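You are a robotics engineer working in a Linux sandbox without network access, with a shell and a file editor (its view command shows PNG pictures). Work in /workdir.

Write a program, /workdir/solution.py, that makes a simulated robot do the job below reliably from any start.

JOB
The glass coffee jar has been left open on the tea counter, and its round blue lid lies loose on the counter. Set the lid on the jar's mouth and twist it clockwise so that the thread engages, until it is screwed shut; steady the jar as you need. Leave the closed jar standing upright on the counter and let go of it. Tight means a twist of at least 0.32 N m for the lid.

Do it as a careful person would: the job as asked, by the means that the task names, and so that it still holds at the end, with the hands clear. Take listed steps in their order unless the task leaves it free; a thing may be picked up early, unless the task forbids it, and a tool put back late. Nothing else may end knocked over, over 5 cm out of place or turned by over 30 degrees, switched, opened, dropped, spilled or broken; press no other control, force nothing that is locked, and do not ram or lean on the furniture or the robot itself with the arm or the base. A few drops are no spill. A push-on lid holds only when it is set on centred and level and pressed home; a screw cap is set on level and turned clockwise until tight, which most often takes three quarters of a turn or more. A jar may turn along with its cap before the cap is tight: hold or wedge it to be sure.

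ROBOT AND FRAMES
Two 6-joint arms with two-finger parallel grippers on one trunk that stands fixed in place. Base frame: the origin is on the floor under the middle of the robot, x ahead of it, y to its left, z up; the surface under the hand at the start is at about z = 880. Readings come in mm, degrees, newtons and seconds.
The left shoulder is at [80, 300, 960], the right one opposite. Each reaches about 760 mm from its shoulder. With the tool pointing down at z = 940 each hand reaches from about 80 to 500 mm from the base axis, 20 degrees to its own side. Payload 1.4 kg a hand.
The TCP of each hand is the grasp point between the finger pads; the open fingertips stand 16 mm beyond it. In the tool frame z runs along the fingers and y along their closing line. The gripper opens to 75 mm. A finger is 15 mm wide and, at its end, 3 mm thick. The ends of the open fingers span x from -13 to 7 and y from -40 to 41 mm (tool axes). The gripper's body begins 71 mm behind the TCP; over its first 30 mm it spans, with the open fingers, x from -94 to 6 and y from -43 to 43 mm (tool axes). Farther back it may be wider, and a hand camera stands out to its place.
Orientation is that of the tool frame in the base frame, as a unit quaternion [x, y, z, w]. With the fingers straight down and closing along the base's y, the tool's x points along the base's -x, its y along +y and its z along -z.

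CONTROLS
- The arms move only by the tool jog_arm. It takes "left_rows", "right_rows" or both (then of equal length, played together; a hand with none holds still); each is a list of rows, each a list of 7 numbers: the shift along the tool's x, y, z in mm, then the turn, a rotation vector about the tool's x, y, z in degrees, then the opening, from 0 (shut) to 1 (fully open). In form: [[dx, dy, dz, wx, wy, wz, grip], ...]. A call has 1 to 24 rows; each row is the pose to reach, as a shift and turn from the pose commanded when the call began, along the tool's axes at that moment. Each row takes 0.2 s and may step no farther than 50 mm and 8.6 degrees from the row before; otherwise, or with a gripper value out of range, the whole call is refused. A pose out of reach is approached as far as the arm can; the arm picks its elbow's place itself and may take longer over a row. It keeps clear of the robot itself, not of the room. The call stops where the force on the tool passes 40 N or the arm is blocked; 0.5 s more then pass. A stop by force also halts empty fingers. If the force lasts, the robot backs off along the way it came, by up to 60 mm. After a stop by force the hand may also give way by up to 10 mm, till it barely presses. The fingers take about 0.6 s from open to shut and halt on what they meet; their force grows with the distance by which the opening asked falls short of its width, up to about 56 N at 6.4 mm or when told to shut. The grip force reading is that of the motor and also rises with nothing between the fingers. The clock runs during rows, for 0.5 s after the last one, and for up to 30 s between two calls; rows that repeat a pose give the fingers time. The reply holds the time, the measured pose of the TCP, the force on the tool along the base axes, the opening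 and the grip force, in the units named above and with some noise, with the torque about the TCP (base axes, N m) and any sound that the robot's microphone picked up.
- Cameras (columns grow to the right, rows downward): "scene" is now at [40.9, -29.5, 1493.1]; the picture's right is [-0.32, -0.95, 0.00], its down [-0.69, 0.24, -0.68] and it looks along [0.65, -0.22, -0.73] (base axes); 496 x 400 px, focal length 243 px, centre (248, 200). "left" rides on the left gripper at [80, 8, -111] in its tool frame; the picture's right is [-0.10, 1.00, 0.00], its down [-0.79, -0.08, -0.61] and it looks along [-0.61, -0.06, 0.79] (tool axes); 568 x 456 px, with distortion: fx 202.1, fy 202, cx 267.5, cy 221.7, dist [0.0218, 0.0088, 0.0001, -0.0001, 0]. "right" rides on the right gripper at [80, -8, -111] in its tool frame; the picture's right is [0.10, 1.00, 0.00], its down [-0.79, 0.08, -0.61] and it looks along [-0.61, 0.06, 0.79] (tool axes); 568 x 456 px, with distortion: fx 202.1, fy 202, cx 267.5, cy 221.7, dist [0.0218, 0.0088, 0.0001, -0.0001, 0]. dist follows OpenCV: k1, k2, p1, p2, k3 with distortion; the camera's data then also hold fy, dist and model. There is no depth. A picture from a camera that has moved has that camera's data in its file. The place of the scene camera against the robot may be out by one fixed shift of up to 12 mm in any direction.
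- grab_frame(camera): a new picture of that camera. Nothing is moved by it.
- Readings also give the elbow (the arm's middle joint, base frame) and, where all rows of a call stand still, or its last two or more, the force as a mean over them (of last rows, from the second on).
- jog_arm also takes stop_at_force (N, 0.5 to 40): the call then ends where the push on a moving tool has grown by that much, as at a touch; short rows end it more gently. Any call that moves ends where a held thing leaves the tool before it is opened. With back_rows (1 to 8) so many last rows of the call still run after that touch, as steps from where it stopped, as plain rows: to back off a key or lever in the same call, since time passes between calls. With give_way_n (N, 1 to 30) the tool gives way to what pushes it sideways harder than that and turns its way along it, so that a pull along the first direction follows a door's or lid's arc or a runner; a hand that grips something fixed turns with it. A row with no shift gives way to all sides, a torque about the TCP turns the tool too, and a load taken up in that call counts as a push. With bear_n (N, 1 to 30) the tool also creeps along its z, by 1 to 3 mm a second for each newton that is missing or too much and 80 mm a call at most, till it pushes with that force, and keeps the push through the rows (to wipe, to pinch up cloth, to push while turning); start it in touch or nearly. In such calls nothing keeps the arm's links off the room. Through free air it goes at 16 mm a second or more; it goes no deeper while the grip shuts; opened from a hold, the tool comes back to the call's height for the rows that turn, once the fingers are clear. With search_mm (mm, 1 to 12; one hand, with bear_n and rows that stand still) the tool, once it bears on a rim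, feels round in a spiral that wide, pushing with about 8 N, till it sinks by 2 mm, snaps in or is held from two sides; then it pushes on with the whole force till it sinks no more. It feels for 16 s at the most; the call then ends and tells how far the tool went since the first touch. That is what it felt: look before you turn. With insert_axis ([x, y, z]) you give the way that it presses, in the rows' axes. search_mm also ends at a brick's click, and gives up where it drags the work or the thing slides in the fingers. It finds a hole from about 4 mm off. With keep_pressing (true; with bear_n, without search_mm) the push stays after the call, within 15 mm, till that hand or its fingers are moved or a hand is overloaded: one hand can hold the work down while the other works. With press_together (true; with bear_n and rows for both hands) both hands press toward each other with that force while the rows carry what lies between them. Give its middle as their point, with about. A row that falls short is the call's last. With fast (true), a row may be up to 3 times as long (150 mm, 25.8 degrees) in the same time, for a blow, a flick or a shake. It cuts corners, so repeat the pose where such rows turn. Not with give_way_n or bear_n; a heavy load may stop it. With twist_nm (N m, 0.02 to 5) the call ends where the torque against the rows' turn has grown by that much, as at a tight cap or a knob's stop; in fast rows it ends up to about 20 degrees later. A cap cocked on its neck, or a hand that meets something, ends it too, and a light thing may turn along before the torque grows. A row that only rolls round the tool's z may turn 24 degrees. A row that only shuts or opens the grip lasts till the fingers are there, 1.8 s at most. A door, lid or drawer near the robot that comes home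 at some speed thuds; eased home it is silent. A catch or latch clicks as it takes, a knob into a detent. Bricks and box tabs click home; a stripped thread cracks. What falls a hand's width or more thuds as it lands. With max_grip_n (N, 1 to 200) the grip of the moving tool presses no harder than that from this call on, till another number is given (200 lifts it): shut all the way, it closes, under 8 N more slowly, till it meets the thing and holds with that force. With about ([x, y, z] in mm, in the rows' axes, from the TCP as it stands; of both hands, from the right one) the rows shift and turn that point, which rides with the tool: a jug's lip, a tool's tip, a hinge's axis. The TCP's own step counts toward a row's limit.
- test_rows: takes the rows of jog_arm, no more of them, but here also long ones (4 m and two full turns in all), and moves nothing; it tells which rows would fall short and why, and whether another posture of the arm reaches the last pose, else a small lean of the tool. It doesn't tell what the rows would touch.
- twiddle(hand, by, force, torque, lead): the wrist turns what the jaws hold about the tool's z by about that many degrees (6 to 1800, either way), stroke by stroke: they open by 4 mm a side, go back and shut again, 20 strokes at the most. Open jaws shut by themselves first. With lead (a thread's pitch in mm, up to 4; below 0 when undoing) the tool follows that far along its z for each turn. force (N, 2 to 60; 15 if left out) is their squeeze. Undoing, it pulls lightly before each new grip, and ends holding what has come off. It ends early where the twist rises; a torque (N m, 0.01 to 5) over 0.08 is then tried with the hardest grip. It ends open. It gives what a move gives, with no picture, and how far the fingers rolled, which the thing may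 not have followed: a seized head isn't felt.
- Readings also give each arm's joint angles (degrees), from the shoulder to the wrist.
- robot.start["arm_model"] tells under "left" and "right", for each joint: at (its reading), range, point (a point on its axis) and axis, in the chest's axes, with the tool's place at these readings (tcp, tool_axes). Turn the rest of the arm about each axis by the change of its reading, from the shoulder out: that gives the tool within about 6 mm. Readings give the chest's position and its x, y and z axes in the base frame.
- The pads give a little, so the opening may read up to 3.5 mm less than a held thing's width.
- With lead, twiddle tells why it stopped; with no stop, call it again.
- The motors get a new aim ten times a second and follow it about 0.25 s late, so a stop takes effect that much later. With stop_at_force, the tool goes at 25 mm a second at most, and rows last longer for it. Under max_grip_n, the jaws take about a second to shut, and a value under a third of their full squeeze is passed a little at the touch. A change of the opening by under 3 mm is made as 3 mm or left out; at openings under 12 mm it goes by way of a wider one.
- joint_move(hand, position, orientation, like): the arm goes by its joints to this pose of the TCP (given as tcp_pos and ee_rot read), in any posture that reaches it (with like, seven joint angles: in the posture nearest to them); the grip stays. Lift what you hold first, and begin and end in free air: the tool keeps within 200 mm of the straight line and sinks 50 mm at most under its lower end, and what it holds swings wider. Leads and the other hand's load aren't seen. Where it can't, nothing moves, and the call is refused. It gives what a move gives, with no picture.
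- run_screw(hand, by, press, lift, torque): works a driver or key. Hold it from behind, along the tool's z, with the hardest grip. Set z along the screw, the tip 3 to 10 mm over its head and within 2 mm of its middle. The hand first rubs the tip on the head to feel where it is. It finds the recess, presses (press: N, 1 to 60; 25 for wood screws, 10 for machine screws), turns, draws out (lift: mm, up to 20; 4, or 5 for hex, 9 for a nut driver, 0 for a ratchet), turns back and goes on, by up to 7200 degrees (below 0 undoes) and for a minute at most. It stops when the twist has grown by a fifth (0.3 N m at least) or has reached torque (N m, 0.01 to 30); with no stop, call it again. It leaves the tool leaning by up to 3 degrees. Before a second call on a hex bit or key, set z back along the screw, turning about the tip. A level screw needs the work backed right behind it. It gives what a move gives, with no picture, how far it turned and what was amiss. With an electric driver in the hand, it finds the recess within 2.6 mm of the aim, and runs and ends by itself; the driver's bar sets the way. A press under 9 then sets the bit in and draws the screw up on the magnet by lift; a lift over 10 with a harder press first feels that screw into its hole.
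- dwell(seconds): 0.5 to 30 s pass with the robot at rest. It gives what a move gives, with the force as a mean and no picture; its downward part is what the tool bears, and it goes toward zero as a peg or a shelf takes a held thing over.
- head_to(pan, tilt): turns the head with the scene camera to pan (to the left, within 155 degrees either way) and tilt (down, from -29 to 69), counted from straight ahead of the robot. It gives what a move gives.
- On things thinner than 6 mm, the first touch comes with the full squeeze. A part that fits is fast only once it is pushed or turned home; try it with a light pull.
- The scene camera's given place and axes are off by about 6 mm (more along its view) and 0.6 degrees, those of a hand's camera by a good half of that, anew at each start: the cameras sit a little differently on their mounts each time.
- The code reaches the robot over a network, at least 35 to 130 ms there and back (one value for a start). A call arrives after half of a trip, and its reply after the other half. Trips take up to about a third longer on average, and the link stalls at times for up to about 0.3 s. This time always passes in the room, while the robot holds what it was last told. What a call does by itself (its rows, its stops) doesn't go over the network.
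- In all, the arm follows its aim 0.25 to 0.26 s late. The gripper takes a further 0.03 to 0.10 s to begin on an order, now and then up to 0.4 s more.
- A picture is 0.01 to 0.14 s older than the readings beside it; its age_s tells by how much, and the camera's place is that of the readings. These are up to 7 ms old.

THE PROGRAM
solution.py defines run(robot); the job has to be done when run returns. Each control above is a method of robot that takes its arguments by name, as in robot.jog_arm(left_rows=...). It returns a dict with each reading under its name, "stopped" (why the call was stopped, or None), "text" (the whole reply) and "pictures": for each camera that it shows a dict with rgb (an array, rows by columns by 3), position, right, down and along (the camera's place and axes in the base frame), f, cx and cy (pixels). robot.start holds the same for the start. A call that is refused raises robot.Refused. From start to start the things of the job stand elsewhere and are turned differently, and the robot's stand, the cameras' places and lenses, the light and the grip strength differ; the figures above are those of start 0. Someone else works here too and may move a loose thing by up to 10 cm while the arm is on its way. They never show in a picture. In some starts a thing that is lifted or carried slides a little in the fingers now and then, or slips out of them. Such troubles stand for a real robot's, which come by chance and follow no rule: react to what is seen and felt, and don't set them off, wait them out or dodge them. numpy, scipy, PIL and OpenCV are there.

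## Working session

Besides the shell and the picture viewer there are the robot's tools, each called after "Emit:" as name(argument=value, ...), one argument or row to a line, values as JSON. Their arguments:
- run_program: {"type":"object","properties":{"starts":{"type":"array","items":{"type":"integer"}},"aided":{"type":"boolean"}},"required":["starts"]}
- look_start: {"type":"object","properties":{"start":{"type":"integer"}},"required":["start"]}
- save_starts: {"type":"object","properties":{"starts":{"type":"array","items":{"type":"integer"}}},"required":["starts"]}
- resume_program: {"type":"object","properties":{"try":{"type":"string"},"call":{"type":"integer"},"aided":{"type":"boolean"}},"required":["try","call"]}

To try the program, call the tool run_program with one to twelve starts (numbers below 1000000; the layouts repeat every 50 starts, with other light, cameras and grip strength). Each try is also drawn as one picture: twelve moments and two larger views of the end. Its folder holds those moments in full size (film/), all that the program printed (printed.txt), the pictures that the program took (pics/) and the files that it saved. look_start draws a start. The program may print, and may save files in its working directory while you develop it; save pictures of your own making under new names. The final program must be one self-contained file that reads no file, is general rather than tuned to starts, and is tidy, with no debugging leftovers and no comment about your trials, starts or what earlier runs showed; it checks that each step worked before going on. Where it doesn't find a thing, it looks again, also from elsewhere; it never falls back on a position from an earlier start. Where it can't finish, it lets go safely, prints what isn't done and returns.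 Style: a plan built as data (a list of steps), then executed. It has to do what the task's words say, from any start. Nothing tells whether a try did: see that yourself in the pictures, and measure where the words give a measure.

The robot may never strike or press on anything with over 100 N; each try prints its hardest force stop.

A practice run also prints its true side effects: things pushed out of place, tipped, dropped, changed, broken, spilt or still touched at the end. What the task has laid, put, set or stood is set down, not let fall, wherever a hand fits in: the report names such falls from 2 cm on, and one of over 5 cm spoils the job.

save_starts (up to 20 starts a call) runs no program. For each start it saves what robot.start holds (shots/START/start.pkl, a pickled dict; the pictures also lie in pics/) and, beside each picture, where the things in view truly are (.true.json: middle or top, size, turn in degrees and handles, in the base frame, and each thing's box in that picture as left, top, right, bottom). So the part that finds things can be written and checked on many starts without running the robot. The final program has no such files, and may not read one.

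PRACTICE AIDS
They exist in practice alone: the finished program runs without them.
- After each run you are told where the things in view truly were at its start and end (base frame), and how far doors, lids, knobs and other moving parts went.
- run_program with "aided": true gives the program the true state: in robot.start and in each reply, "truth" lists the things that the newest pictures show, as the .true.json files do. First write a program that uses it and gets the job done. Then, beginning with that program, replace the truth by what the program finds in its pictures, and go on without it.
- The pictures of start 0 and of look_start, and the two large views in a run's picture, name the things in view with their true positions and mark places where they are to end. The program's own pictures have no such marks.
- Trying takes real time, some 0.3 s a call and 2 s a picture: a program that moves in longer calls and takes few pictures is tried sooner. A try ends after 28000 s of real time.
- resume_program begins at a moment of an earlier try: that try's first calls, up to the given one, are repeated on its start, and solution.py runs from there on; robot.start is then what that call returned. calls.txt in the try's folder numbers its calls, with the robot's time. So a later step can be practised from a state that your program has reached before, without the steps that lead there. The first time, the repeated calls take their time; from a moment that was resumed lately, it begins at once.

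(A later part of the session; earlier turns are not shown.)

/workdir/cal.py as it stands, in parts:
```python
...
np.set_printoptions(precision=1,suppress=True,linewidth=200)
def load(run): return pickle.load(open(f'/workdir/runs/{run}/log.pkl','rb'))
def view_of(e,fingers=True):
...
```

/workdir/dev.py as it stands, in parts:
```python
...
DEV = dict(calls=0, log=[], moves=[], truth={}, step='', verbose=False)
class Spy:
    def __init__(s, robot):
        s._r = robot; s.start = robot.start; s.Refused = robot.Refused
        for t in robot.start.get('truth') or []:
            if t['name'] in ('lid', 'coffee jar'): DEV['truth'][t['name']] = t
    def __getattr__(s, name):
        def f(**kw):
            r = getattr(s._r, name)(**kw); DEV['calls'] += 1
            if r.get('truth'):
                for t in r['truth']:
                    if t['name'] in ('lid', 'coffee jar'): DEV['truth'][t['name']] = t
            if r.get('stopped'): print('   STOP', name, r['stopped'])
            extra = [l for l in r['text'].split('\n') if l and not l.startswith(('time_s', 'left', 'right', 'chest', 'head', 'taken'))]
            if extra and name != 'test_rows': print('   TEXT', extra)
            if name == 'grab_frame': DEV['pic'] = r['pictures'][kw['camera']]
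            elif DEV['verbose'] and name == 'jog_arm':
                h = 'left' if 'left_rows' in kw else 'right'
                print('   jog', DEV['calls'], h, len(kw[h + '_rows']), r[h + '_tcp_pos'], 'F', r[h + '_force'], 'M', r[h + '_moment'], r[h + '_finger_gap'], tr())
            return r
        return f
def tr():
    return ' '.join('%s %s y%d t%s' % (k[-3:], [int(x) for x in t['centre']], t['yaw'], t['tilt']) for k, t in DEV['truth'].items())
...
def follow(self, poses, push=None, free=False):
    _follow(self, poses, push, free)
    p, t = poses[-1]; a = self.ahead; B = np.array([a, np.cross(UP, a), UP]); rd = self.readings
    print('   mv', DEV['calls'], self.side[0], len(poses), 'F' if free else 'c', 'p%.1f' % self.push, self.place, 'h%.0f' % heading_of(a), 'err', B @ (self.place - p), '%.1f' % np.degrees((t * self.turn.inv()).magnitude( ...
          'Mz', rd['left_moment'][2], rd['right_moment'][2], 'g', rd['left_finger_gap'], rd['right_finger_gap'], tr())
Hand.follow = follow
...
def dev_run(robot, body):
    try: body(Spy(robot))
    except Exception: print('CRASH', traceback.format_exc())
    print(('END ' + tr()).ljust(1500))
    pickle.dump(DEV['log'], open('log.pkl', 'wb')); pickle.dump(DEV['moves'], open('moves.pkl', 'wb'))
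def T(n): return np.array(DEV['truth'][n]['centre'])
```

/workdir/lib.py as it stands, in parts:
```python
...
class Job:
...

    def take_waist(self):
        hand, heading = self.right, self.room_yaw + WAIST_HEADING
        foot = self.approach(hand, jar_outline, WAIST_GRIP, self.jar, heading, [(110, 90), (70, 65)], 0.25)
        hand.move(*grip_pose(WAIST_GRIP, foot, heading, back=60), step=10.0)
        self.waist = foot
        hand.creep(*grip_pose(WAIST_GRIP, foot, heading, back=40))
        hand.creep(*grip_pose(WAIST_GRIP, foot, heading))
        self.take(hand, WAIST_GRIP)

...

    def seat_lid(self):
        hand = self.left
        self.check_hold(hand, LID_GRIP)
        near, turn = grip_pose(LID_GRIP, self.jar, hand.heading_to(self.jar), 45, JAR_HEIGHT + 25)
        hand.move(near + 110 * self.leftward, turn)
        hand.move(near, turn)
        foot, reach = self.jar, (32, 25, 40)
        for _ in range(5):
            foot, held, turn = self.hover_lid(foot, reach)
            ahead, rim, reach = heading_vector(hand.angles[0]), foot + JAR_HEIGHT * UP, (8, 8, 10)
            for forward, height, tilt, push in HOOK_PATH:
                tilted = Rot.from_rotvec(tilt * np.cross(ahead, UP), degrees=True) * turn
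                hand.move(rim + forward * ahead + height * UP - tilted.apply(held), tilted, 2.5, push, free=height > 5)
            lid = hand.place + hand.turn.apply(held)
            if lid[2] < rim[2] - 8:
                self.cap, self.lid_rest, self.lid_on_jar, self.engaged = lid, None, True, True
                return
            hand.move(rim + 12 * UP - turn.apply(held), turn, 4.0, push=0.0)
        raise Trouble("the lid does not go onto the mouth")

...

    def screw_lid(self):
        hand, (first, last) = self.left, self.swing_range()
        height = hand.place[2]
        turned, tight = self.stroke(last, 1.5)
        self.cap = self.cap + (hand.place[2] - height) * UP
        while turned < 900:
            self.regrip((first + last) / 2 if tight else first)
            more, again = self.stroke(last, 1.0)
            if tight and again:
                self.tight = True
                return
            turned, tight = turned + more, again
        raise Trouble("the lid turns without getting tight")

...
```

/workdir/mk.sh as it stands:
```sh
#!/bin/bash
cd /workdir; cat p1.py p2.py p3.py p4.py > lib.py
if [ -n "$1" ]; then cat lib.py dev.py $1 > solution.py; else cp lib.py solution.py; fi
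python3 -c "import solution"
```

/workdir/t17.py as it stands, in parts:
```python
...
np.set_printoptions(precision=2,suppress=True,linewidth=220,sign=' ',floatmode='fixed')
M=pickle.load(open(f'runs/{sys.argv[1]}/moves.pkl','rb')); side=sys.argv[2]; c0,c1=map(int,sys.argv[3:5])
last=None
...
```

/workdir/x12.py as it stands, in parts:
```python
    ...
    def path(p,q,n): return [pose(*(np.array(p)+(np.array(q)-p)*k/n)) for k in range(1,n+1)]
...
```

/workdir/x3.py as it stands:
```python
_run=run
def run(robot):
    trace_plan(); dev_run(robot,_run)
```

```bash
cd /workdir && python3 - <<'E'
s=open('dev.py').read()
s=s.replace("class Spy:","""import builtins
_trace = []
def print(*a, **k):
    line = ' '.join(str(x) for x in a); _trace.append(line)
    if line.startswith(('Could', 'Done', 'Not done', 'CRASH')): builtins.print(line)
class Spy:""",1)
s=s.replace("    print(('END ' + tr()).ljust(1500))\n","    print('END ' + tr()); open('trace.txt', 'w').write('\\n'.join(_trace) + '\\n')\n")
open('dev.py','w').write(s)
E
cat > summ.py <<'E'
from cal import *
import sys,glob,re,os
for d in sorted([d for a in sys.argv[1:] for d in glob.glob(f'runs/{a}*')],key=lambda d:(d[:8],int(d.split('start')[1]))):
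    f=d+'/trace.txt' if os.path.exists(d+'/trace.txt') else d+'/printed.txt'
    L=open(f).read().split('\n'); M=pickle.load(open(d+'/moves.pkl','rb')); G=pickle.load(open(d+'/log.pkl','rb'))
    sc=[m for m in M if m['step']=='screw_lid']; out=d[5:]+' '+('OK ' if any(l.startswith('Done') for l in L) else 'FAIL ')+'t%d'%M[-1]['rd']['time_s']
    w=[m['rd']['right_finger_gap'] for m in M if m['step']=='take_waist']
    tw=[m for m in M if m['step']=='take_waist']
    if w: out+=' waist %.1f'%w[-1]
    if tw and tw[-1]['truth']: out+=' pushed %.0f'%np.linalg.norm(np.subtract(tw[-1]['truth']['coffee jar']['centre'],tw[max(-len(tw),-7)]['truth']['coffee jar']['centre']))
    se=[m for m in M if m['step']=='seat_lid']
    out+=' looks %d hooks %d'%(sum(e['step']=='seat_lid' for e in G),sum(a['push']==0 and b['push']>0 for a,b in zip(se,se[1:])))
    if sc:
        T=[(m['rd']['left_moment'][2]-m['rd']['right_moment'][2])/2 for m in sc]
        out+=' gapend %.1f Tmax %.2f'%(sc[-1]['rd']['right_finger_gap'],max(T))
        if sc[0]['truth']:
            allm=se[-1:]+[m for m in M if m['call']>=sc[0]['call']]
            rel=np.unwrap([m['truth']['lid']['yaw']-m['truth']['coffee jar']['yaw'] for m in allm],period=360)
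            out+=' seatz %d turned %d (max %d) tilt %d'%(allm[0]['truth']['lid']['centre'][2],rel[0]-rel[-1],rel[0]-rel.min(),max(m['truth']['coffee jar']['tilt'] for m in sc))
    q={}
    for e in G:
        for ft in e['fits']: q.setdefault((e['step'],len(ft['px'])),[]).append(ft['share'])
    out+=' q '+' '.join('%s%s %.2f'%(k[0].split('_')[0][0]+k[0].split('_')[-1][0],'J' if k[1]>100 else 'L',min(v)) for k,v in q.items())
    print(out)
    for l in L:
        if l.startswith(('Could','CRASH','Not')) or ('TEXT' in l and 'held thing' not in l): print('      ',l[:170])
E
python3 summ.py 020; ./mk.sh x3.py; grep -A32 'STEP screw' runs/020_start2/printed.txt | cut -c1-175 | sed 's/  */ /g'
```

```text
020_start0 OK t191 waist 73.0 pushed 1 looks 4 hooks 1 gapend 72.8 Tmax 0.71 seatz 1037 turned 270 (max 271) tilt 1 q tnJ 0.56 tlL 0.90 twJ 0.44 slL 0.96 slJ 0.30
020_start1 OK t208 waist 74.2 pushed 2 looks 4 hooks 1 gapend 73.9 Tmax 0.73 seatz 1037 turned 270 (max 271) tilt 1 q tnJ 0.55 tlL 0.92 twJ 0.48 slL 0.98 slJ 0.26
020_start2 OK t298 waist 73.5 pushed 5 looks 2 hooks 1 gapend 73.0 Tmax 1.00 seatz 1037 turned 270 (max 270) tilt 2 q tnJ 0.50 tlL 0.82 twJ 0.46 slL 0.90 slJ 0.28
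       Could not stand the jar between the hands: stopped in row 10 (right hand): the held thing left the tool; the commanded pose is now the measured one.
       Could not stand the jar between the hands: stopped in row 7 (right hand): the held thing left the tool; the commanded pose is now the measured one.
020_start3 OK t226 waist 72.4 pushed 2 looks 2 hooks 1 gapend 72.4 Tmax 0.52 seatz 1038 turned 265 (max 265) tilt 1 q tnJ 0.60 tlL 0.92 twJ 0.45 slL 0.98 slJ 0.34
       Could not move the jar away from the lid: stopped in row 3 (right hand): the held thing left the tool; the commanded pose is now the measured one.
STEP screw_lid
 mv 132 l 3 c p1.5 [ 577.3 123.8 1039.1] h-22 err [ 0.3 -0.1 -1.3] 0.5 Mz 0.14 -0.09 g 63.6 73.3 jar [583, 119, 962] y-176 t1 lid [584, 119, 1037] y6 t1
 mv 133 l 4 c p1.5 [ 577.7 123.7 1039.3] h-30 err [ 0.7 -0.2 -1.2] 0.5 Mz 0.17 -0.09 g 63.6 73.3 jar [584, 119, 962] y-176 t1 lid [585, 118, 1037] y-2 t1
 mv 134 l 4 c p1.5 [ 577.6 123.6 1039.5] h-42 err [ 0.7 -0.5 -0.9] 0.5 Mz 0.14 -0.12 g 63.6 73.3 jar [584, 119, 962] y-176 t1 lid [585, 118, 1037] y-14 t1
 mv 135 l 4 c p1.5 [ 577.8 123.3 1039.9] h-53 err [ 1.1 -0.7 -0.6] 0.3 Mz 0.1 -0.08 g 63.6 73.3 jar [584, 119, 962] y-176 t1 lid [585, 118, 1037] y-25 t1
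 mv 136 l 4 c p1.5 [ 578.5 123. 1039.9] h-54 err [ 1.7 -0.4 -0.5] 0.5 Mz 0.18 -0.1 g 63.6 73.3 jar [584, 118, 962] y-176 t1 lid [586, 118, 1037] y-26 t1
 mv 137 l 3 c p0.0 [ 578.3 121.1 1040.4] h-54 err [ 1.5 -1.3 0.5] 0.5 Mz 0.05 0.01 g 63.6 73.3 jar [584, 118, 962] y-176 t1 lid [586, 118, 1037] y-26 t1
 mv 139 l 14 F p0.0 [ 575.1 123.4 1045.2] h5 err [0.6 0.7 2.2] 0.5 Mz -0.06 -0.06 g 74.6 73.3 jar [584, 119, 962] y-176 t1 lid [585, 119, 1036] y-26 t1
 mv 141 l 3 c p1.0 [ 575.9 124.1 1045.4] h2 err [ 0.5 1.3 -0.3] 0.9 Mz 0.15 -0.03 g 64.0 73.3 jar [584, 119, 962] y-176 t1 lid [585, 118, 1036] y-29 t1
 mv 142 l 4 c p1.0 [ 575.8 123.7 1045. ] h-7 err [ 0.3 0.6 -0.7] 0.6 Mz 0.14 -0.01 g 64.0 73.3 jar [584, 118, 962] y-176 t1 lid [584, 118, 1036] y-37 t1
 mv 143 l 4 c p1.0 [ 576.2 123.8 1045.3] h-18 err [ 0.7 0.3 -0.3] 0.4 Mz 0.11 0.0 g 64.0 73.3 jar [584, 118, 962] y-176 t1 lid [585, 118, 1036] y-49 t1
 mv 144 l 4 c p1.0 [ 576. 123.2 1044.6] h-29 err [ 0.8 -0.8 -1. ] 0.7 Mz 0.1 -0.09 g 64.2 73.3 jar [584, 118, 962] y-176 t1 lid [585, 117, 1036] y-59 t1
 mv 145 l 4 c p1.0 [ 576.3 123.2 1044.5] h-40 err [ 1.3 -1. -1.2] 0.8 Mz 0.14 -0.01 g 64.2 73.3 jar [584, 118, 962] y-176 t1 lid [585, 117, 1036] y-70 t1
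 mv 146 l 4 c p1.0 [ 576.1 123. 1044.9] h-52 err [ 1.6 -1.6 -0.7] 0.8 Mz 0.07 -0.06 g 64.2 73.3 jar [584, 118, 962] y-176 t1 lid [585, 116, 1036] y-82 t1
 mv 147 l 4 c p1.0 [ 576.2 122.5 1045.1] h-54 err [ 2.2 -2. -0.6] 0.8 Mz 0.09 -0.06 g 64.2 73.3 jar [584, 117, 962] y-176 t1 lid [585, 116, 1036] y-84 t1
 mv 148 l 3 c p0.0 [ 576.1 121.6 1045.5] h-54 err [ 0.6 -0.5 0.4] 0.3 Mz 0.09 0.02 g 64.0 73.3 jar [584, 117, 962] y-176 t1 lid [585, 116, 1036] y-84 t1
 mv 150 l 14 F p0.0 [ 573.9 122.5 1043.2] h5 err [-0.6 -0.2 0.2] 0.2 Mz -0.06 -0.05 g 75.0 73.3 jar [584, 118, 962] y-176 t0 lid [584, 118, 1036] y-83 t0
 mv 152 l 3 c p1.0 [ 574.6 124.2 1043.6] h2 err [-0. 1.1 -0.2] 0.9 Mz 0.15 -0.07 g 64.9 73.3 jar [584, 118, 962] y-176 t0 lid [583, 118, 1036] y-86 t0
 mv 153 l 4 c p1.0 [ 575.1 124.4 1043.3] h-6 err [ 0.3 0.8 -0.5] 0.4 Mz 0.1 -0.02 g 64.9 73.3 jar [584, 118, 962] y-176 t0 lid [584, 118, 1035] y-95 t0
 mv 154 l 4 c p1.0 [ 575.3 124. 1043.5] h-17 err [ 0.5 -0.3 -0.3] 0.8 Mz 0.1 -0.05 g 64.9 73.3 jar [584, 118, 962] y-176 t0 lid [584, 118, 1035] y-105 t0
 mv 155 l 4 c p1.0 [ 575.8 124. 1042.9] h-28 err [ 1. -0.6 -1. ] 0.4 Mz 0.11 -0.11 g 64.9 73.3 jar [584, 118, 962] y-176 t0 lid [585, 118, 1035] y-117 t0
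 mv 156 l 4 c p1.0 [ 576.6 123.7 1043.2] h-39 err [ 2. -0.8 -0.7] 0.5 Mz 0.1 -0.09 g 64.9 73.3 jar [585, 118, 962] y-176 t1 lid [585, 117, 1035] y-128 t1
 mv 157 l 4 c p1.0 [ 576.4 123.9 1043.2] h-50 err [ 1.9 -1.3 -0.7] 0.5 Mz 0.16 -0.11 g 64.9 73.3 jar [584, 118, 962] y-176 t1 lid [585, 117, 1035] y-138 t1
 mv 158 l 4 c p1.0 [ 576.5 124. 1043.3] h-54 err [ 2. -1.2 -0.5] 0.4 Mz 0.09 -0.12 g 64.7 73.3 jar [584, 118, 962] y-176 t1 lid [585, 117, 1035] y-142 t1
 mv 159 l 3 c p0.0 [ 576.8 122.1 1043.8] h-54 err [ 1.7 -0.9 0.4] 0.3 Mz 0.08 -0.01 g 64.7 73.3 jar [585, 118, 962] y-176 t1 lid [585, 117, 1035] y-142 t1
 mv 161 l 14 F p0.0 [ 574.5 121.6 1042.8] h5 err [-0.1 -1.1 -0.2] 0.1 Mz -0.02 -0.06 g 74.8 73.3 jar [584, 118, 962] y-176 t0 lid [584, 118, 1035] y-141 t0
 mv 163 l 3 c p1.0 [ 574.9 123.6 1043.3] h2 err [0.2 1.5 0.2] 1.0 Mz 0.09 -0.13 g 64.5 73.3 jar [584, 118, 962] y-176 t0 lid [584, 118, 1035] y-144 t0
 mv 164 l 4 c p1.0 [ 575.1 123.5 1043.2] h-6 err [0.4 0.9 0. ] 1.0 Mz 0.11 0.03 g 64.5 73.3 jar [584, 118, 962] y-176 t0 lid [584, 118, 1035] y-152 t0
 mv 165 l 4 c p1.0 [ 575.7 124.1 1043.3] h-17 err [0.9 1. 0.1] 0.4 Mz 0.13 -0.1 g 64.5 73.3 jar [584, 118, 962] y-176 t0 lid [584, 118, 1035] y-164 t0
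 mv 166 l 4 c p1.0 [ 575.8 123.8 1042.6] h-28 err [ 1.1 0.3 -0.6] 0.7 Mz 0.12 -0.08 g 64.5 73.3 jar [584, 118, 962] y-176 t0 lid [584, 117, 1035] y-175 t0
 mv 167 l 4 c p1.0 [ 576.1 123. 1042.4] h-39 err [ 2. -0.6 -0.7] 0.6 Mz 0.09 -0.07 g 64.5 73.3 jar [585, 117, 962] y-176 t0 lid [585, 117, 1035] y174 t1
 mv 168 l 4 c p1.0 [ 575.9 123.6 1042.8] h-50 err [ 1.8 -0.8 -0.3] 0.4 Mz 0.13 -0.14 g 64.5 73.3 jar [584, 117, 962] y-176 t0 lid [584, 117, 1034] y163 t1
 mv 169 l 4 c p1.0 [ 576. 123.7 1043. ] h-53 err [ 1.9 -0.8 -0.2] 0.7 Mz 0.1 -0.14 g 64.5 73.3 jar [584, 117, 962] y-176 t1 lid [584, 117, 1034] y160 t1
```

Emit:
run_program(
  starts=[4,5,6,7,8,9,10,11,12,13,14,15],
  aided=true,
)

```text
start 4: the program ran to its end; ended at 180 s after 122 calls; force stops 0; side effects: none; picture: runs/021_start4/film.png
truly, at the start (base frame, mm): coffee jar middle [570.0, -154.0, 961.0], turned 14.0 degrees; lid middle [592.0, 127.0, 893.0], turned 3.0 degrees; microwave door middle [505.0, -624.0, 1021.0], turned to 0.0 degrees (shut 0.0, open 100.0); tea counter drawer 1 middle [698.0, -47.0, 710.0], slid to 0.0 (shut 0.0, open 391.0); kettle switch middle [696.0, 616.0, 918.0], turned to 0.0 degrees (shut 0.0, open 14.0)
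truly, at the end (base frame, mm): coffee jar middle [555.0, 104.0, 961.0], turned 39.0 degrees; lid middle [555.0, 104.0, 1034.0], turned 91.0 degrees; microwave door middle [505.0, -624.0, 1021.0], turned to 0.0 degrees (shut 0.0, open 100.0)
truly, parts that move: microwave door turns from 0 (shut) to 100 (open) degrees: 0 at the start, 0 to 0 on the way, 0 at the end; tea counter drawer 1 slides from 0 (shut) to 391 (open) mm: 0 at the start, 0 to 0 on the way, 0 at the end; kettle switch turns from 0 (shut) to 14 (open) degrees: 0 at the start, 0 to 0 on the way, 0 at the end; tea counter drawer 2 slides from 0 (shut) to 391 (open) mm: -0 at the start, -0 to -0 on the way, -0 at the end
Done: the lid is screwed tight and the jar stands on the counter.

start 5: the program ran to its end; ended at 191 s after 127 calls; force stops 0; side effects: none; picture: runs/021_start5/film.png
truly, at the start (base frame, mm): coffee jar middle [600.0, -22.0, 961.0], turned 7.0 degrees; lid middle [632.0, 125.0, 893.0], turned 0.0 degrees; microwave door middle [504.0, -619.0, 1021.0], turned to 0.0 degrees (shut 0.0, open 100.0); tea counter drawer 1 middle [728.0, -54.0, 710.0], slid to 0.0 (shut 0.0, open 391.0)
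truly, at the end (base frame, mm): coffee jar middle [598.0, 82.0, 961.0], turned 12.0 degrees; microwave door middle [504.0, -619.0, 1021.0], turned to 0.0 degrees (shut 0.0, open 100.0); lid middle [598.0, 82.0, 1033.0], turned 78.0 degrees
truly, parts that move: microwave door turns from 0 (shut) to 100 (open) degrees: 0 at the start, 0 to 0 on the way, 0 at the end; tea counter drawer 1 slides from 0 (shut) to 391 (open) mm: 0 at the start, 0 to 0 on the way, 0 at the end; tea counter drawer 2 slides from 0 (shut) to 391 (open) mm: -0 at the start, -0 to -0 on the way, -0 at the end; kettle switch turns from 0 (shut) to 14 (open) degrees: 0 at the start, 0 to 0 on the way, 0 at the end
Done: the lid is screwed tight and the jar stands on the counter.

start 6: the program ran to its end; ended at 184 s after 120 calls; force stops 0; side effects: none; picture: runs/021_start6/film.png
truly, at the start (base frame, mm): coffee jar middle [500.0, -96.0, 961.0], turned -30.0 degrees; lid middle [552.0, 63.0, 893.0], turned 1.0 degrees; tea counter drawer 1 middle [650.0, -115.0, 710.0], slid to 0.0 (shut 0.0, open 391.0); kettle switch middle [680.0, 547.0, 918.0], turned to 0.0 degrees (shut 0.0, open 14.0); microwave door middle [430.0, -682.0, 1021.0], turned to 0.0 degrees (shut 0.0, open 100.0); mug middle [840.0, 229.0, 927.0], turned -86.0 degrees
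truly, at the end (base frame, mm): coffee jar middle [509.0, -11.0, 961.0], turned -25.0 degrees; microwave door middle [430.0, -682.0, 1021.0], turned to 0.0 degrees (shut 0.0, open 100.0); lid middle [509.0, -11.0, 1034.0], turned 83.0 degrees; kettle switch middle [680.0, 547.0, 918.0], turned to 0.0 degrees (shut 0.0, open 14.0)
truly, parts that move: tea counter drawer 1 slides from 0 (shut) to 391 (open) mm: 0 at the start, 0 to 0 on the way, 0 at the end; kettle switch turns from 0 (shut) to 14 (open) degrees: 0 at the start, 0 to 0 on the way, 0 at the end; microwave door turns from 0 (shut) to 100 (open) degrees: 0 at the start, 0 to 0 on the way, 0 at the end; tea counter drawer 2 slides from 0 (shut) to 391 (open) mm: -0 at the start, -0 to -0 on the way, -0 at the end
Done: the lid is screwed tight and the jar stands on the counter.

start 7: the program ran to its end; ended at 182 s after 121 calls; force stops 0; side effects: none; picture: runs/021_start7/film.png
truly, at the start (base frame, mm): coffee jar middle [535.0, -28.0, 961.0], turned -122.0 degrees; lid middle [561.0, 141.0, 893.0], turned 6.0 degrees; microwave door middle [509.0, -613.0, 1021.0], turned to 0.0 degrees (shut 0.0, open 100.0); kettle switch middle [643.0, 634.0, 918.0], turned to 0.0 degrees (shut 0.0, open 14.0); tea counter drawer 1 middle [675.0, -28.0, 710.0], slid to 0.0 (shut 0.0, open 391.0); mug middle [829.0, 358.0, 927.0], turned -81.0 degrees; mug middle [844.0, 220.0, 927.0], turned 3.0 degrees
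truly, at the end (base frame, mm): coffee jar middle [533.0, 37.0, 961.0], turned -117.0 degrees; microwave door middle [509.0, -613.0, 1021.0], turned to 0.0 degrees (shut 0.0, open 100.0); lid middle [533.0, 37.0, 1034.0], turned 59.0 degrees
truly, parts that move: microwave door turns from 0 (shut) to 100 (open) degrees: 0 at the start, 0 to 0 on the way, 0 at the end; kettle switch turns from 0 (shut) to 14 (open) degrees: 0 at the start, 0 to 0 on the way, 0 at the end; tea counter drawer 1 slides from 0 (shut) to 391 (open) mm: 0 at the start, 0 to 0 on the way, 0 at the end; tea counter drawer 2 slides from 0 (shut) to 391 (open) mm: -0 at the start, -0 to -0 on the way, -0 at the end
Done: the lid is screwed tight and the jar stands on the counter.

start 8: the program ran to its end; ended at 186 s after 124 calls; force stops 0; side effects: none; picture: runs/021_start8/film.png
truly, at the start (base frame, mm): coffee jar middle [508.0, -269.0, 961.0], turned -159.0 degrees; lid middle [596.0, 17.0, 893.0], turned -6.0 degrees; kettle switch middle [777.0, 483.0, 918.0], turned to 0.0 degrees (shut 0.0, open 14.0); tea counter drawer 1 middle [673.0, -172.0, 710.0], slid to 0.0 (shut 0.0, open 391.0); microwave door middle [390.0, -710.0, 1021.0], turned to 0.0 degrees (shut 0.0, open 100.0)
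truly, at the end (base frame, mm): coffee jar middle [561.0, 23.0, 961.0], turned -129.0 degrees; microwave door middle [390.0, -710.0, 1021.0], turned to 0.0 degrees (shut 0.0, open 100.0); lid middle [561.0, 23.0, 1034.0], turned 87.0 degrees
truly, parts that move: kettle switch turns from 0 (shut) to 14 (open) degrees: 0 at the start, 0 to 0 on the way, 0 at the end; tea counter drawer 1 slides from 0 (shut) to 391 (open) mm: 0 at the start, 0 to 0 on the way, 0 at the end; microwave door turns from 0 (shut) to 100 (open) degrees: 0 at the start, 0 to 0 on the way, 0 at the end; tea counter drawer 2 slides from 0 (shut) to 391 (open) mm: -0 at the start, -0 to -0 on the way, -0 at the end
Done: the lid is screwed tight and the jar stands on the counter.

start 9: the program ran to its end; ended at 187 s after 128 calls; force stops 0; side effects: none; picture: runs/021_start9/film.png
truly, at the start (base frame, mm): coffee jar middle [579.0, -143.0, 961.0], turned -166.0 degrees; lid middle [565.0, 110.0, 893.0], turned 7.0 degrees; microwave door middle [520.0, -645.0, 1021.0], turned to 0.0 degrees (shut 0.0, open 100.0); kettle switch middle [642.0, 604.0, 918.0], turned to 0.0 degrees (shut 0.0, open 14.0); tea counter drawer 1 middle [681.0, -58.0, 710.0], slid to 0.0 (shut 0.0, open 391.0)
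truly, at the end (base frame, mm): coffee jar middle [531.0, 42.0, 961.0], turned -152.0 degrees; lid middle [531.0, 42.0, 1033.0], turned 51.0 degrees; microwave door middle [520.0, -645.0, 1021.0], turned to 0.0 degrees (shut 0.0, open 100.0)
truly, parts that move: microwave door turns from 0 (shut) to 100 (open) degrees: 0 at the start, 0 to 0 on the way, 0 at the end; kettle switch turns from 0 (shut) to 14 (open) degrees: 0 at the start, 0 to 0 on the way, 0 at the end; tea counter drawer 1 slides from 0 (shut) to 391 (open) mm: 0 at the start, 0 to 0 on the way, 0 at the end; tea counter drawer 2 slides from 0 (shut) to 391 (open) mm: -0 at the start, -0 to -0 on the way, -0 at the end
Done: the lid is screwed tight and the jar stands on the counter.

start 10: the program ran to its end; ended at 204 s after 133 calls; force stops 0; side effects: none; picture: runs/021_start10/film.png
truly, at the start (base frame, mm): coffee jar middle [595.0, -130.0, 961.0], turned 88.0 degrees; lid middle [617.0, 76.0, 893.0], turned 1.0 degrees; microwave door middle [493.0, -669.0, 1021.0], turned to 0.0 degrees (shut 0.0, open 100.0); tea counter drawer 1 middle [715.0, -103.0, 710.0], slid to 0.0 (shut 0.0, open 391.0); kettle switch middle [746.0, 560.0, 918.0], turned to 0.0 degrees (shut 0.0, open 14.0)
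truly, at the end (base frame, mm): coffee jar middle [584.0, 82.0, 961.0], turned 109.0 degrees; lid middle [584.0, 82.0, 1033.0], turned 58.0 degrees; microwave door middle [493.0, -669.0, 1021.0], turned to 0.0 degrees (shut 0.0, open 100.0)
truly, parts that move: microwave door turns from 0 (shut) to 100 (open) degrees: 0 at the start, 0 to 0 on the way, 0 at the end; tea counter drawer 1 slides from 0 (shut) to 391 (open) mm: 0 at the start, 0 to 0 on the way, 0 at the end; kettle switch turns from 0 (shut) to 14 (open) degrees: 0 at the start, 0 to 0 on the way, 0 at the end; tea counter drawer 2 slides from 0 (shut) to 391 (open) mm: -0 at the start, -0 to -0 on the way, -0 at the end
Done: the lid is screwed tight and the jar stands on the counter.

start 11: the program ran to its end; ended at 255 s after 171 calls; force stops 0; side effects: none; picture: runs/021_start11/film.png
truly, at the start (base frame, mm): coffee jar middle [614.0, -175.0, 961.0], turned -46.0 degrees; lid middle [643.0, 120.0, 893.0], turned 3.0 degrees; microwave door middle [554.0, -630.0, 1021.0], turned to 0.0 degrees (shut 0.0, open 100.0)
truly, at the end (base frame, mm): coffee jar middle [596.0, 111.0, 961.0], turned -16.0 degrees; lid middle [596.0, 111.0, 1033.0], turned 52.0 degrees; microwave door middle [554.0, -630.0, 1021.0], turned to 0.0 degrees (shut 0.0, open 100.0)
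truly, parts that move: microwave door turns from 0 (shut) to 100 (open) degrees: 0 at the start, 0 to 0 on the way, 0 at the end; tea counter drawer 1 slides from 0 (shut) to 391 (open) mm: 0 at the start, 0 to 0 on the way, 0 at the end; tea counter drawer 2 slides from 0 (shut) to 391 (open) mm: -0 at the start, -0 to -0 on the way, -0 at the end; kettle switch turns from 0 (shut) to 14 (open) degrees: 0 at the start, 0 to 0 on the way, 0 at the end
Could not stand the jar between the hands: stopped in row 7 (right hand): the held thing left the tool; the commanded pose is now the measured one.
Done: the lid is screwed tight and the jar stands on the counter.

start 12: the program ran to its end; ended at 197 s after 128 calls; force stops 0; side effects: none; picture: runs/021_start12/film.png
truly, at the start (base frame, mm): coffee jar middle [563.0, 37.0, 961.0], turned -65.0 degrees; lid middle [581.0, 135.0, 893.0], turned 3.0 degrees; microwave door middle [491.0, -615.0, 1021.0], turned to 0.0 degrees (shut 0.0, open 100.0); tea counter drawer 1 middle [687.0, -39.0, 710.0], slid to 0.0 (shut 0.0, open 391.0); kettle switch middle [688.0, 624.0, 918.0], turned to 0.0 degrees (shut 0.0, open 14.0)
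truly, at the end (base frame, mm): coffee jar middle [544.0, 62.0, 961.0], turned -69.0 degrees; lid middle [544.0, 62.0, 1033.0], turned 81.0 degrees; microwave door middle [491.0, -615.0, 1021.0], turned to 0.0 degrees (shut 0.0, open 100.0)
truly, parts that move: microwave door turns from 0 (shut) to 100 (open) degrees: 0 at the start, 0 to 0 on the way, 0 at the end; tea counter drawer 1 slides from 0 (shut) to 391 (open) mm: 0 at the start, 0 to 0 on the way, 0 at the end; kettle switch turns from 0 (shut) to 14 (open) degrees: 0 at the start, 0 to 0 on the way, 0 at the end; tea counter drawer 2 slides from 0 (shut) to 391 (open) mm: -0 at the start, -0 to -0 on the way, -0 at the end
Done: the lid is screwed tight and the jar stands on the counter.

start 13: the program ran to its end; ended at 183 s after 127 calls; force stops 0; side effects: none; picture: runs/021_start13/film.png
truly, at the start (base frame, mm): coffee jar middle [541.0, -28.0, 961.0], turned 104.0 degrees; lid middle [550.0, 109.0, 893.0], turned 3.0 degrees; microwave door middle [459.0, -641.0, 1021.0], turned to 0.0 degrees (shut 0.0, open 100.0); tea counter drawer 1 middle [655.0, -65.0, 710.0], slid to 0.0 (shut 0.0, open 391.0); kettle switch middle [657.0, 599.0, 918.0], turned to 0.0 degrees (shut 0.0, open 14.0)
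truly, at the end (base frame, mm): coffee jar middle [515.0, 8.0, 961.0], turned 106.0 degrees; microwave door middle [459.0, -641.0, 1021.0], turned to 0.0 degrees (shut 0.0, open 100.0); lid middle [515.0, 8.0, 1034.0], turned 85.0 degrees; microwave turntable middle [625.0, -640.0, 928.0], turned to 0.0 degrees (shut 0.0, open 90.0)
truly, parts that move: microwave door turns from 0 (shut) to 100 (open) degrees: 0 at the start, 0 to 0 on the way, 0 at the end; tea counter drawer 1 slides from 0 (shut) to 391 (open) mm: 0 at the start, 0 to 0 on the way, 0 at the end; kettle switch turns from 0 (shut) to 14 (open) degrees: 0 at the start, 0 to 0 on the way, 0 at the end; tea counter drawer 2 slides from 0 (shut) to 391 (open) mm: -0 at the start, -0 to -0 on the way, -0 at the end; microwave turntable turns from 0 (shut) to 90 (open) degrees: 0 at the start, 0 to 0 on the way, 0 at the end
Done: the lid is screwed tight and the jar stands on the counter.

start 14: the program ran to its end; ended at 297 s after 201 calls; force stops 0; side effects: none; picture: runs/021_start14/film.png
truly, at the start (base frame, mm): coffee jar middle [606.0, -12.0, 961.0], turned -167.0 degrees; lid middle [633.0, 144.0, 893.0], turned 2.0 degrees; microwave door middle [534.0, -605.0, 1021.0], turned to 0.0 degrees (shut 0.0, open 100.0); microwave turntable middle [699.0, -607.0, 928.0], turned to 0.0 degrees (shut 0.0, open 90.0)
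truly, at the end (base frame, mm): coffee jar middle [592.0, 108.0, 961.0], turned -157.0 degrees; microwave door middle [534.0, -605.0, 1021.0], turned to 0.0 degrees (shut 0.0, open 100.0); lid middle [592.0, 108.0, 1034.0], turned 86.0 degrees
truly, parts that move: microwave door turns from 0 (shut) to 100 (open) degrees: 0 at the start, 0 to 0 on the way, 0 at the end; microwave turntable turns from 0 (shut) to 90 (open) degrees: 0 at the start, 0 to 0 on the way, 0 at the end; tea counter drawer 1 slides from 0 (shut) to 391 (open) mm: 0 at the start, 0 to 0 on the way, 0 at the end; tea counter drawer 2 slides from 0 (shut) to 391 (open) mm: -0 at the start, -0 to -0 on the way, -0 at the end; kettle switch turns from 0 (shut) to 14 (open) degrees: 0 at the start, 0 to 0 on the way, 0 at the end
Could not stand the jar between the hands: stopped in row 6 (right hand): the held thing left the tool; the commanded pose is now the measured one.
Could not stand the jar between the hands: stopped in row 5 (right hand): the held thing left the tool; the commanded pose is now the measured one.
Done: the lid is screwed tight and the jar stands on the counter.

start 15: the program ran to its end; ended at 173 s after 120 calls; force stops 0; side effects: none; picture: runs/021_start15/film.png
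truly, at the start (base frame, mm): coffee jar middle [544.0, -80.0, 961.0], turned 62.0 degrees; lid middle [558.0, 103.0, 893.0], turned 1.0 degrees; microwave door middle [437.0, -643.0, 1021.0], turned to 0.0 degrees (shut 0.0, open 100.0); tea counter drawer 1 middle [656.0, -76.0, 710.0], slid to 0.0 (shut 0.0, open 391.0); kettle switch middle [684.0, 587.0, 918.0], turned to 0.0 degrees (shut 0.0, open 14.0); mug middle [845.0, 283.0, 927.0], turned -86.0 degrees
truly, at the end (base frame, mm): coffee jar middle [514.0, 30.0, 961.0], turned 73.0 degrees; microwave door middle [437.0, -643.0, 1021.0], turned to 0.0 degrees (shut 0.0, open 100.0); lid middle [514.0, 30.0, 1034.0], turned 84.0 degrees; microwave turntable middle [603.0, -649.0, 928.0], turned to 0.0 degrees (shut 0.0, open 90.0)
truly, parts that move: microwave door turns from 0 (shut) to 100 (open) degrees: 0 at the start, 0 to 0 on the way, 0 at the end; tea counter drawer 1 slides from 0 (shut) to 391 (open) mm: 0 at the start, 0 to 0 on the way, 0 at the end; kettle switch turns from 0 (shut) to 14 (open) degrees: 0 at the start, 0 to 0 on the way, 0 at the end; tea counter drawer 2 slides from 0 (shut) to 391 (open) mm: -0 at the start, -0 to -0 on the way, -0 at the end; microwave turntable turns from 0 (shut) to 90 (open) degrees: 0 at the start, 0 to 0 on the way, 0 at the end
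Done: the lid is screwed tight and the jar stands on the counter.
```

```bash
cd /workdir && ls && cat mk.sh && wc -l p1.py p2.py p3.py p4.py dev.py x3.py && python3 summ.py 021
```

```text
cal.py
dev.py
kin.py
lib.py
lst.py
mk.sh
mont.py
my
p1.py
p2.py
p3.py
p3_old.py
p4.py
p4_old.py
pics
rect.py
runs
shots
showlog.py
solution.py
start0
summ.py
t1.py
t10.py
t11.py
t12.py
t13.py
t14.py
t15.py
t16.py
t17.py
t18.py
t19.py
t2.py
t3.py
t4.py
t5.py
t6.py
t7.py
t8.py
t9.py
vis.py
x1.py
x10.py
x11.py
x12.py
x13.py
x2.py
x3.py
x4.py
x5.py
x6.py
x7.py
x8.py
x9.py
#!/bin/bash
cd /workdir; cat p1.py p2.py p3.py p4.py > lib.py
if [ -n "$1" ]; then cat lib.py dev.py $1 > solution.py; else cp lib.py solution.py; fi
python3 -c "import solution"
  208 p1.py
  139 p2.py
  194 p3.py
  362 p4.py
   92 dev.py
    3 x3.py
  998 total
021_start4 OK t178 waist 73.6 pushed 0 looks 3 hooks 1 gapend 73.2 Tmax 0.59 seatz 1037 turned 269 (max 269) tilt 1 q tnJ 0.50 tlL 0.92 twJ 0.46 slL 0.96 slJ 0.35
021_start5 OK t189 waist 73.1 pushed 1 looks 2 hooks 1 gapend 72.5 Tmax 0.80 seatz 1043 turned 273 (max 274) tilt 2 q tnJ 0.59 tlL 0.84 twJ 0.43 slL 1.00 slJ 0.32
021_start6 OK t182 waist 72.8 pushed 1 looks 2 hooks 1 gapend 72.8 Tmax 0.54 seatz 1037 turned 267 (max 267) tilt 1 q tnJ 0.58 tlL 0.90 twJ 0.43 slL 0.98 slJ 0.29
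021_start7 OK t180 waist 73.9 pushed 0 looks 2 hooks 1 gapend 73.8 Tmax 0.56 seatz 1038 turned 296 (max 297) tilt 1 q tnJ 0.56 tlL 0.90 twJ 0.42 slL 0.94 slJ 0.21
021_start8 OK t184 waist 74.0 pushed 1 looks 3 hooks 1 gapend 73.8 Tmax 0.59 seatz 1037 turned 266 (max 266) tilt 1 q tnJ 0.65 tlL 0.84 twJ 0.45 slL 0.96 slJ 0.33
021_start9 OK t186 waist 73.8 pushed 2 looks 3 hooks 1 gapend 73.6 Tmax 0.84 seatz 1039 turned 303 (max 304) tilt 2 q tnJ 0.63 tlL 0.98 twJ 0.46 slL 1.00 slJ 0.25
021_start10 OK t202 waist 74.4 pushed 9 looks 3 hooks 1 gapend 73.6 Tmax 0.91 seatz 1040 turned 304 (max 304) tilt 2 q tnJ 0.62 tlL 0.86 twJ 0.45 slL 0.92 slJ 0.30
021_start11 OK t253 waist 73.1 pushed 2 looks 2 hooks 1 gapend 72.2 Tmax 0.81 seatz 1037 turned 304 (max 304) tilt 1 q tnJ 0.53 tlL 0.94 twJ 0.41 slL 0.96 slJ 0.32
       Could not stand the jar between the hands: stopped in row 7 (right hand): the held thing left the tool; the commanded pose is now the measured one.
021_start12 OK t195 waist 74.1 pushed 4 looks 3 hooks 1 gapend 73.7 Tmax 0.62 seatz 1038 turned 271 (max 271) tilt 1 q tnJ 0.56 tlL 0.82 twJ 0.43 slL 0.88 slJ 0.26
021_start13 OK t181 waist 72.9 pushed 1 looks 3 hooks 1 gapend 72.5 Tmax 0.54 seatz 1037 turned 267 (max 267) tilt 0 q tnJ 0.57 tlL 0.92 twJ 0.43 slL 0.64 slJ 0.37
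021_start14 OK t295 waist 73.6 pushed 2 looks 3 hooks 1 gapend 73.6 Tmax 0.59 seatz 1037 turned 271 (max 271) tilt 0 q tnJ 0.61 tlL 0.82 twJ 0.50 slL 0.94 slJ 0.21
       Could not stand the jar between the hands: stopped in row 6 (right hand): the held thing left the tool; the commanded pose is now the measured one.
       Could not stand the jar between the hands: stopped in row 5 (right hand): the held thing left the tool; the commanded pose is now the measured one.
021_start15 OK t172 waist 73.1 pushed 1 looks 2 hooks 1 gapend 73.1 Tmax 0.55 seatz 1037 turned 265 (max 266) tilt 0 q tnJ 0.55 tlL 0.90 twJ 0.37 slL 0.92 slJ 0.30
```

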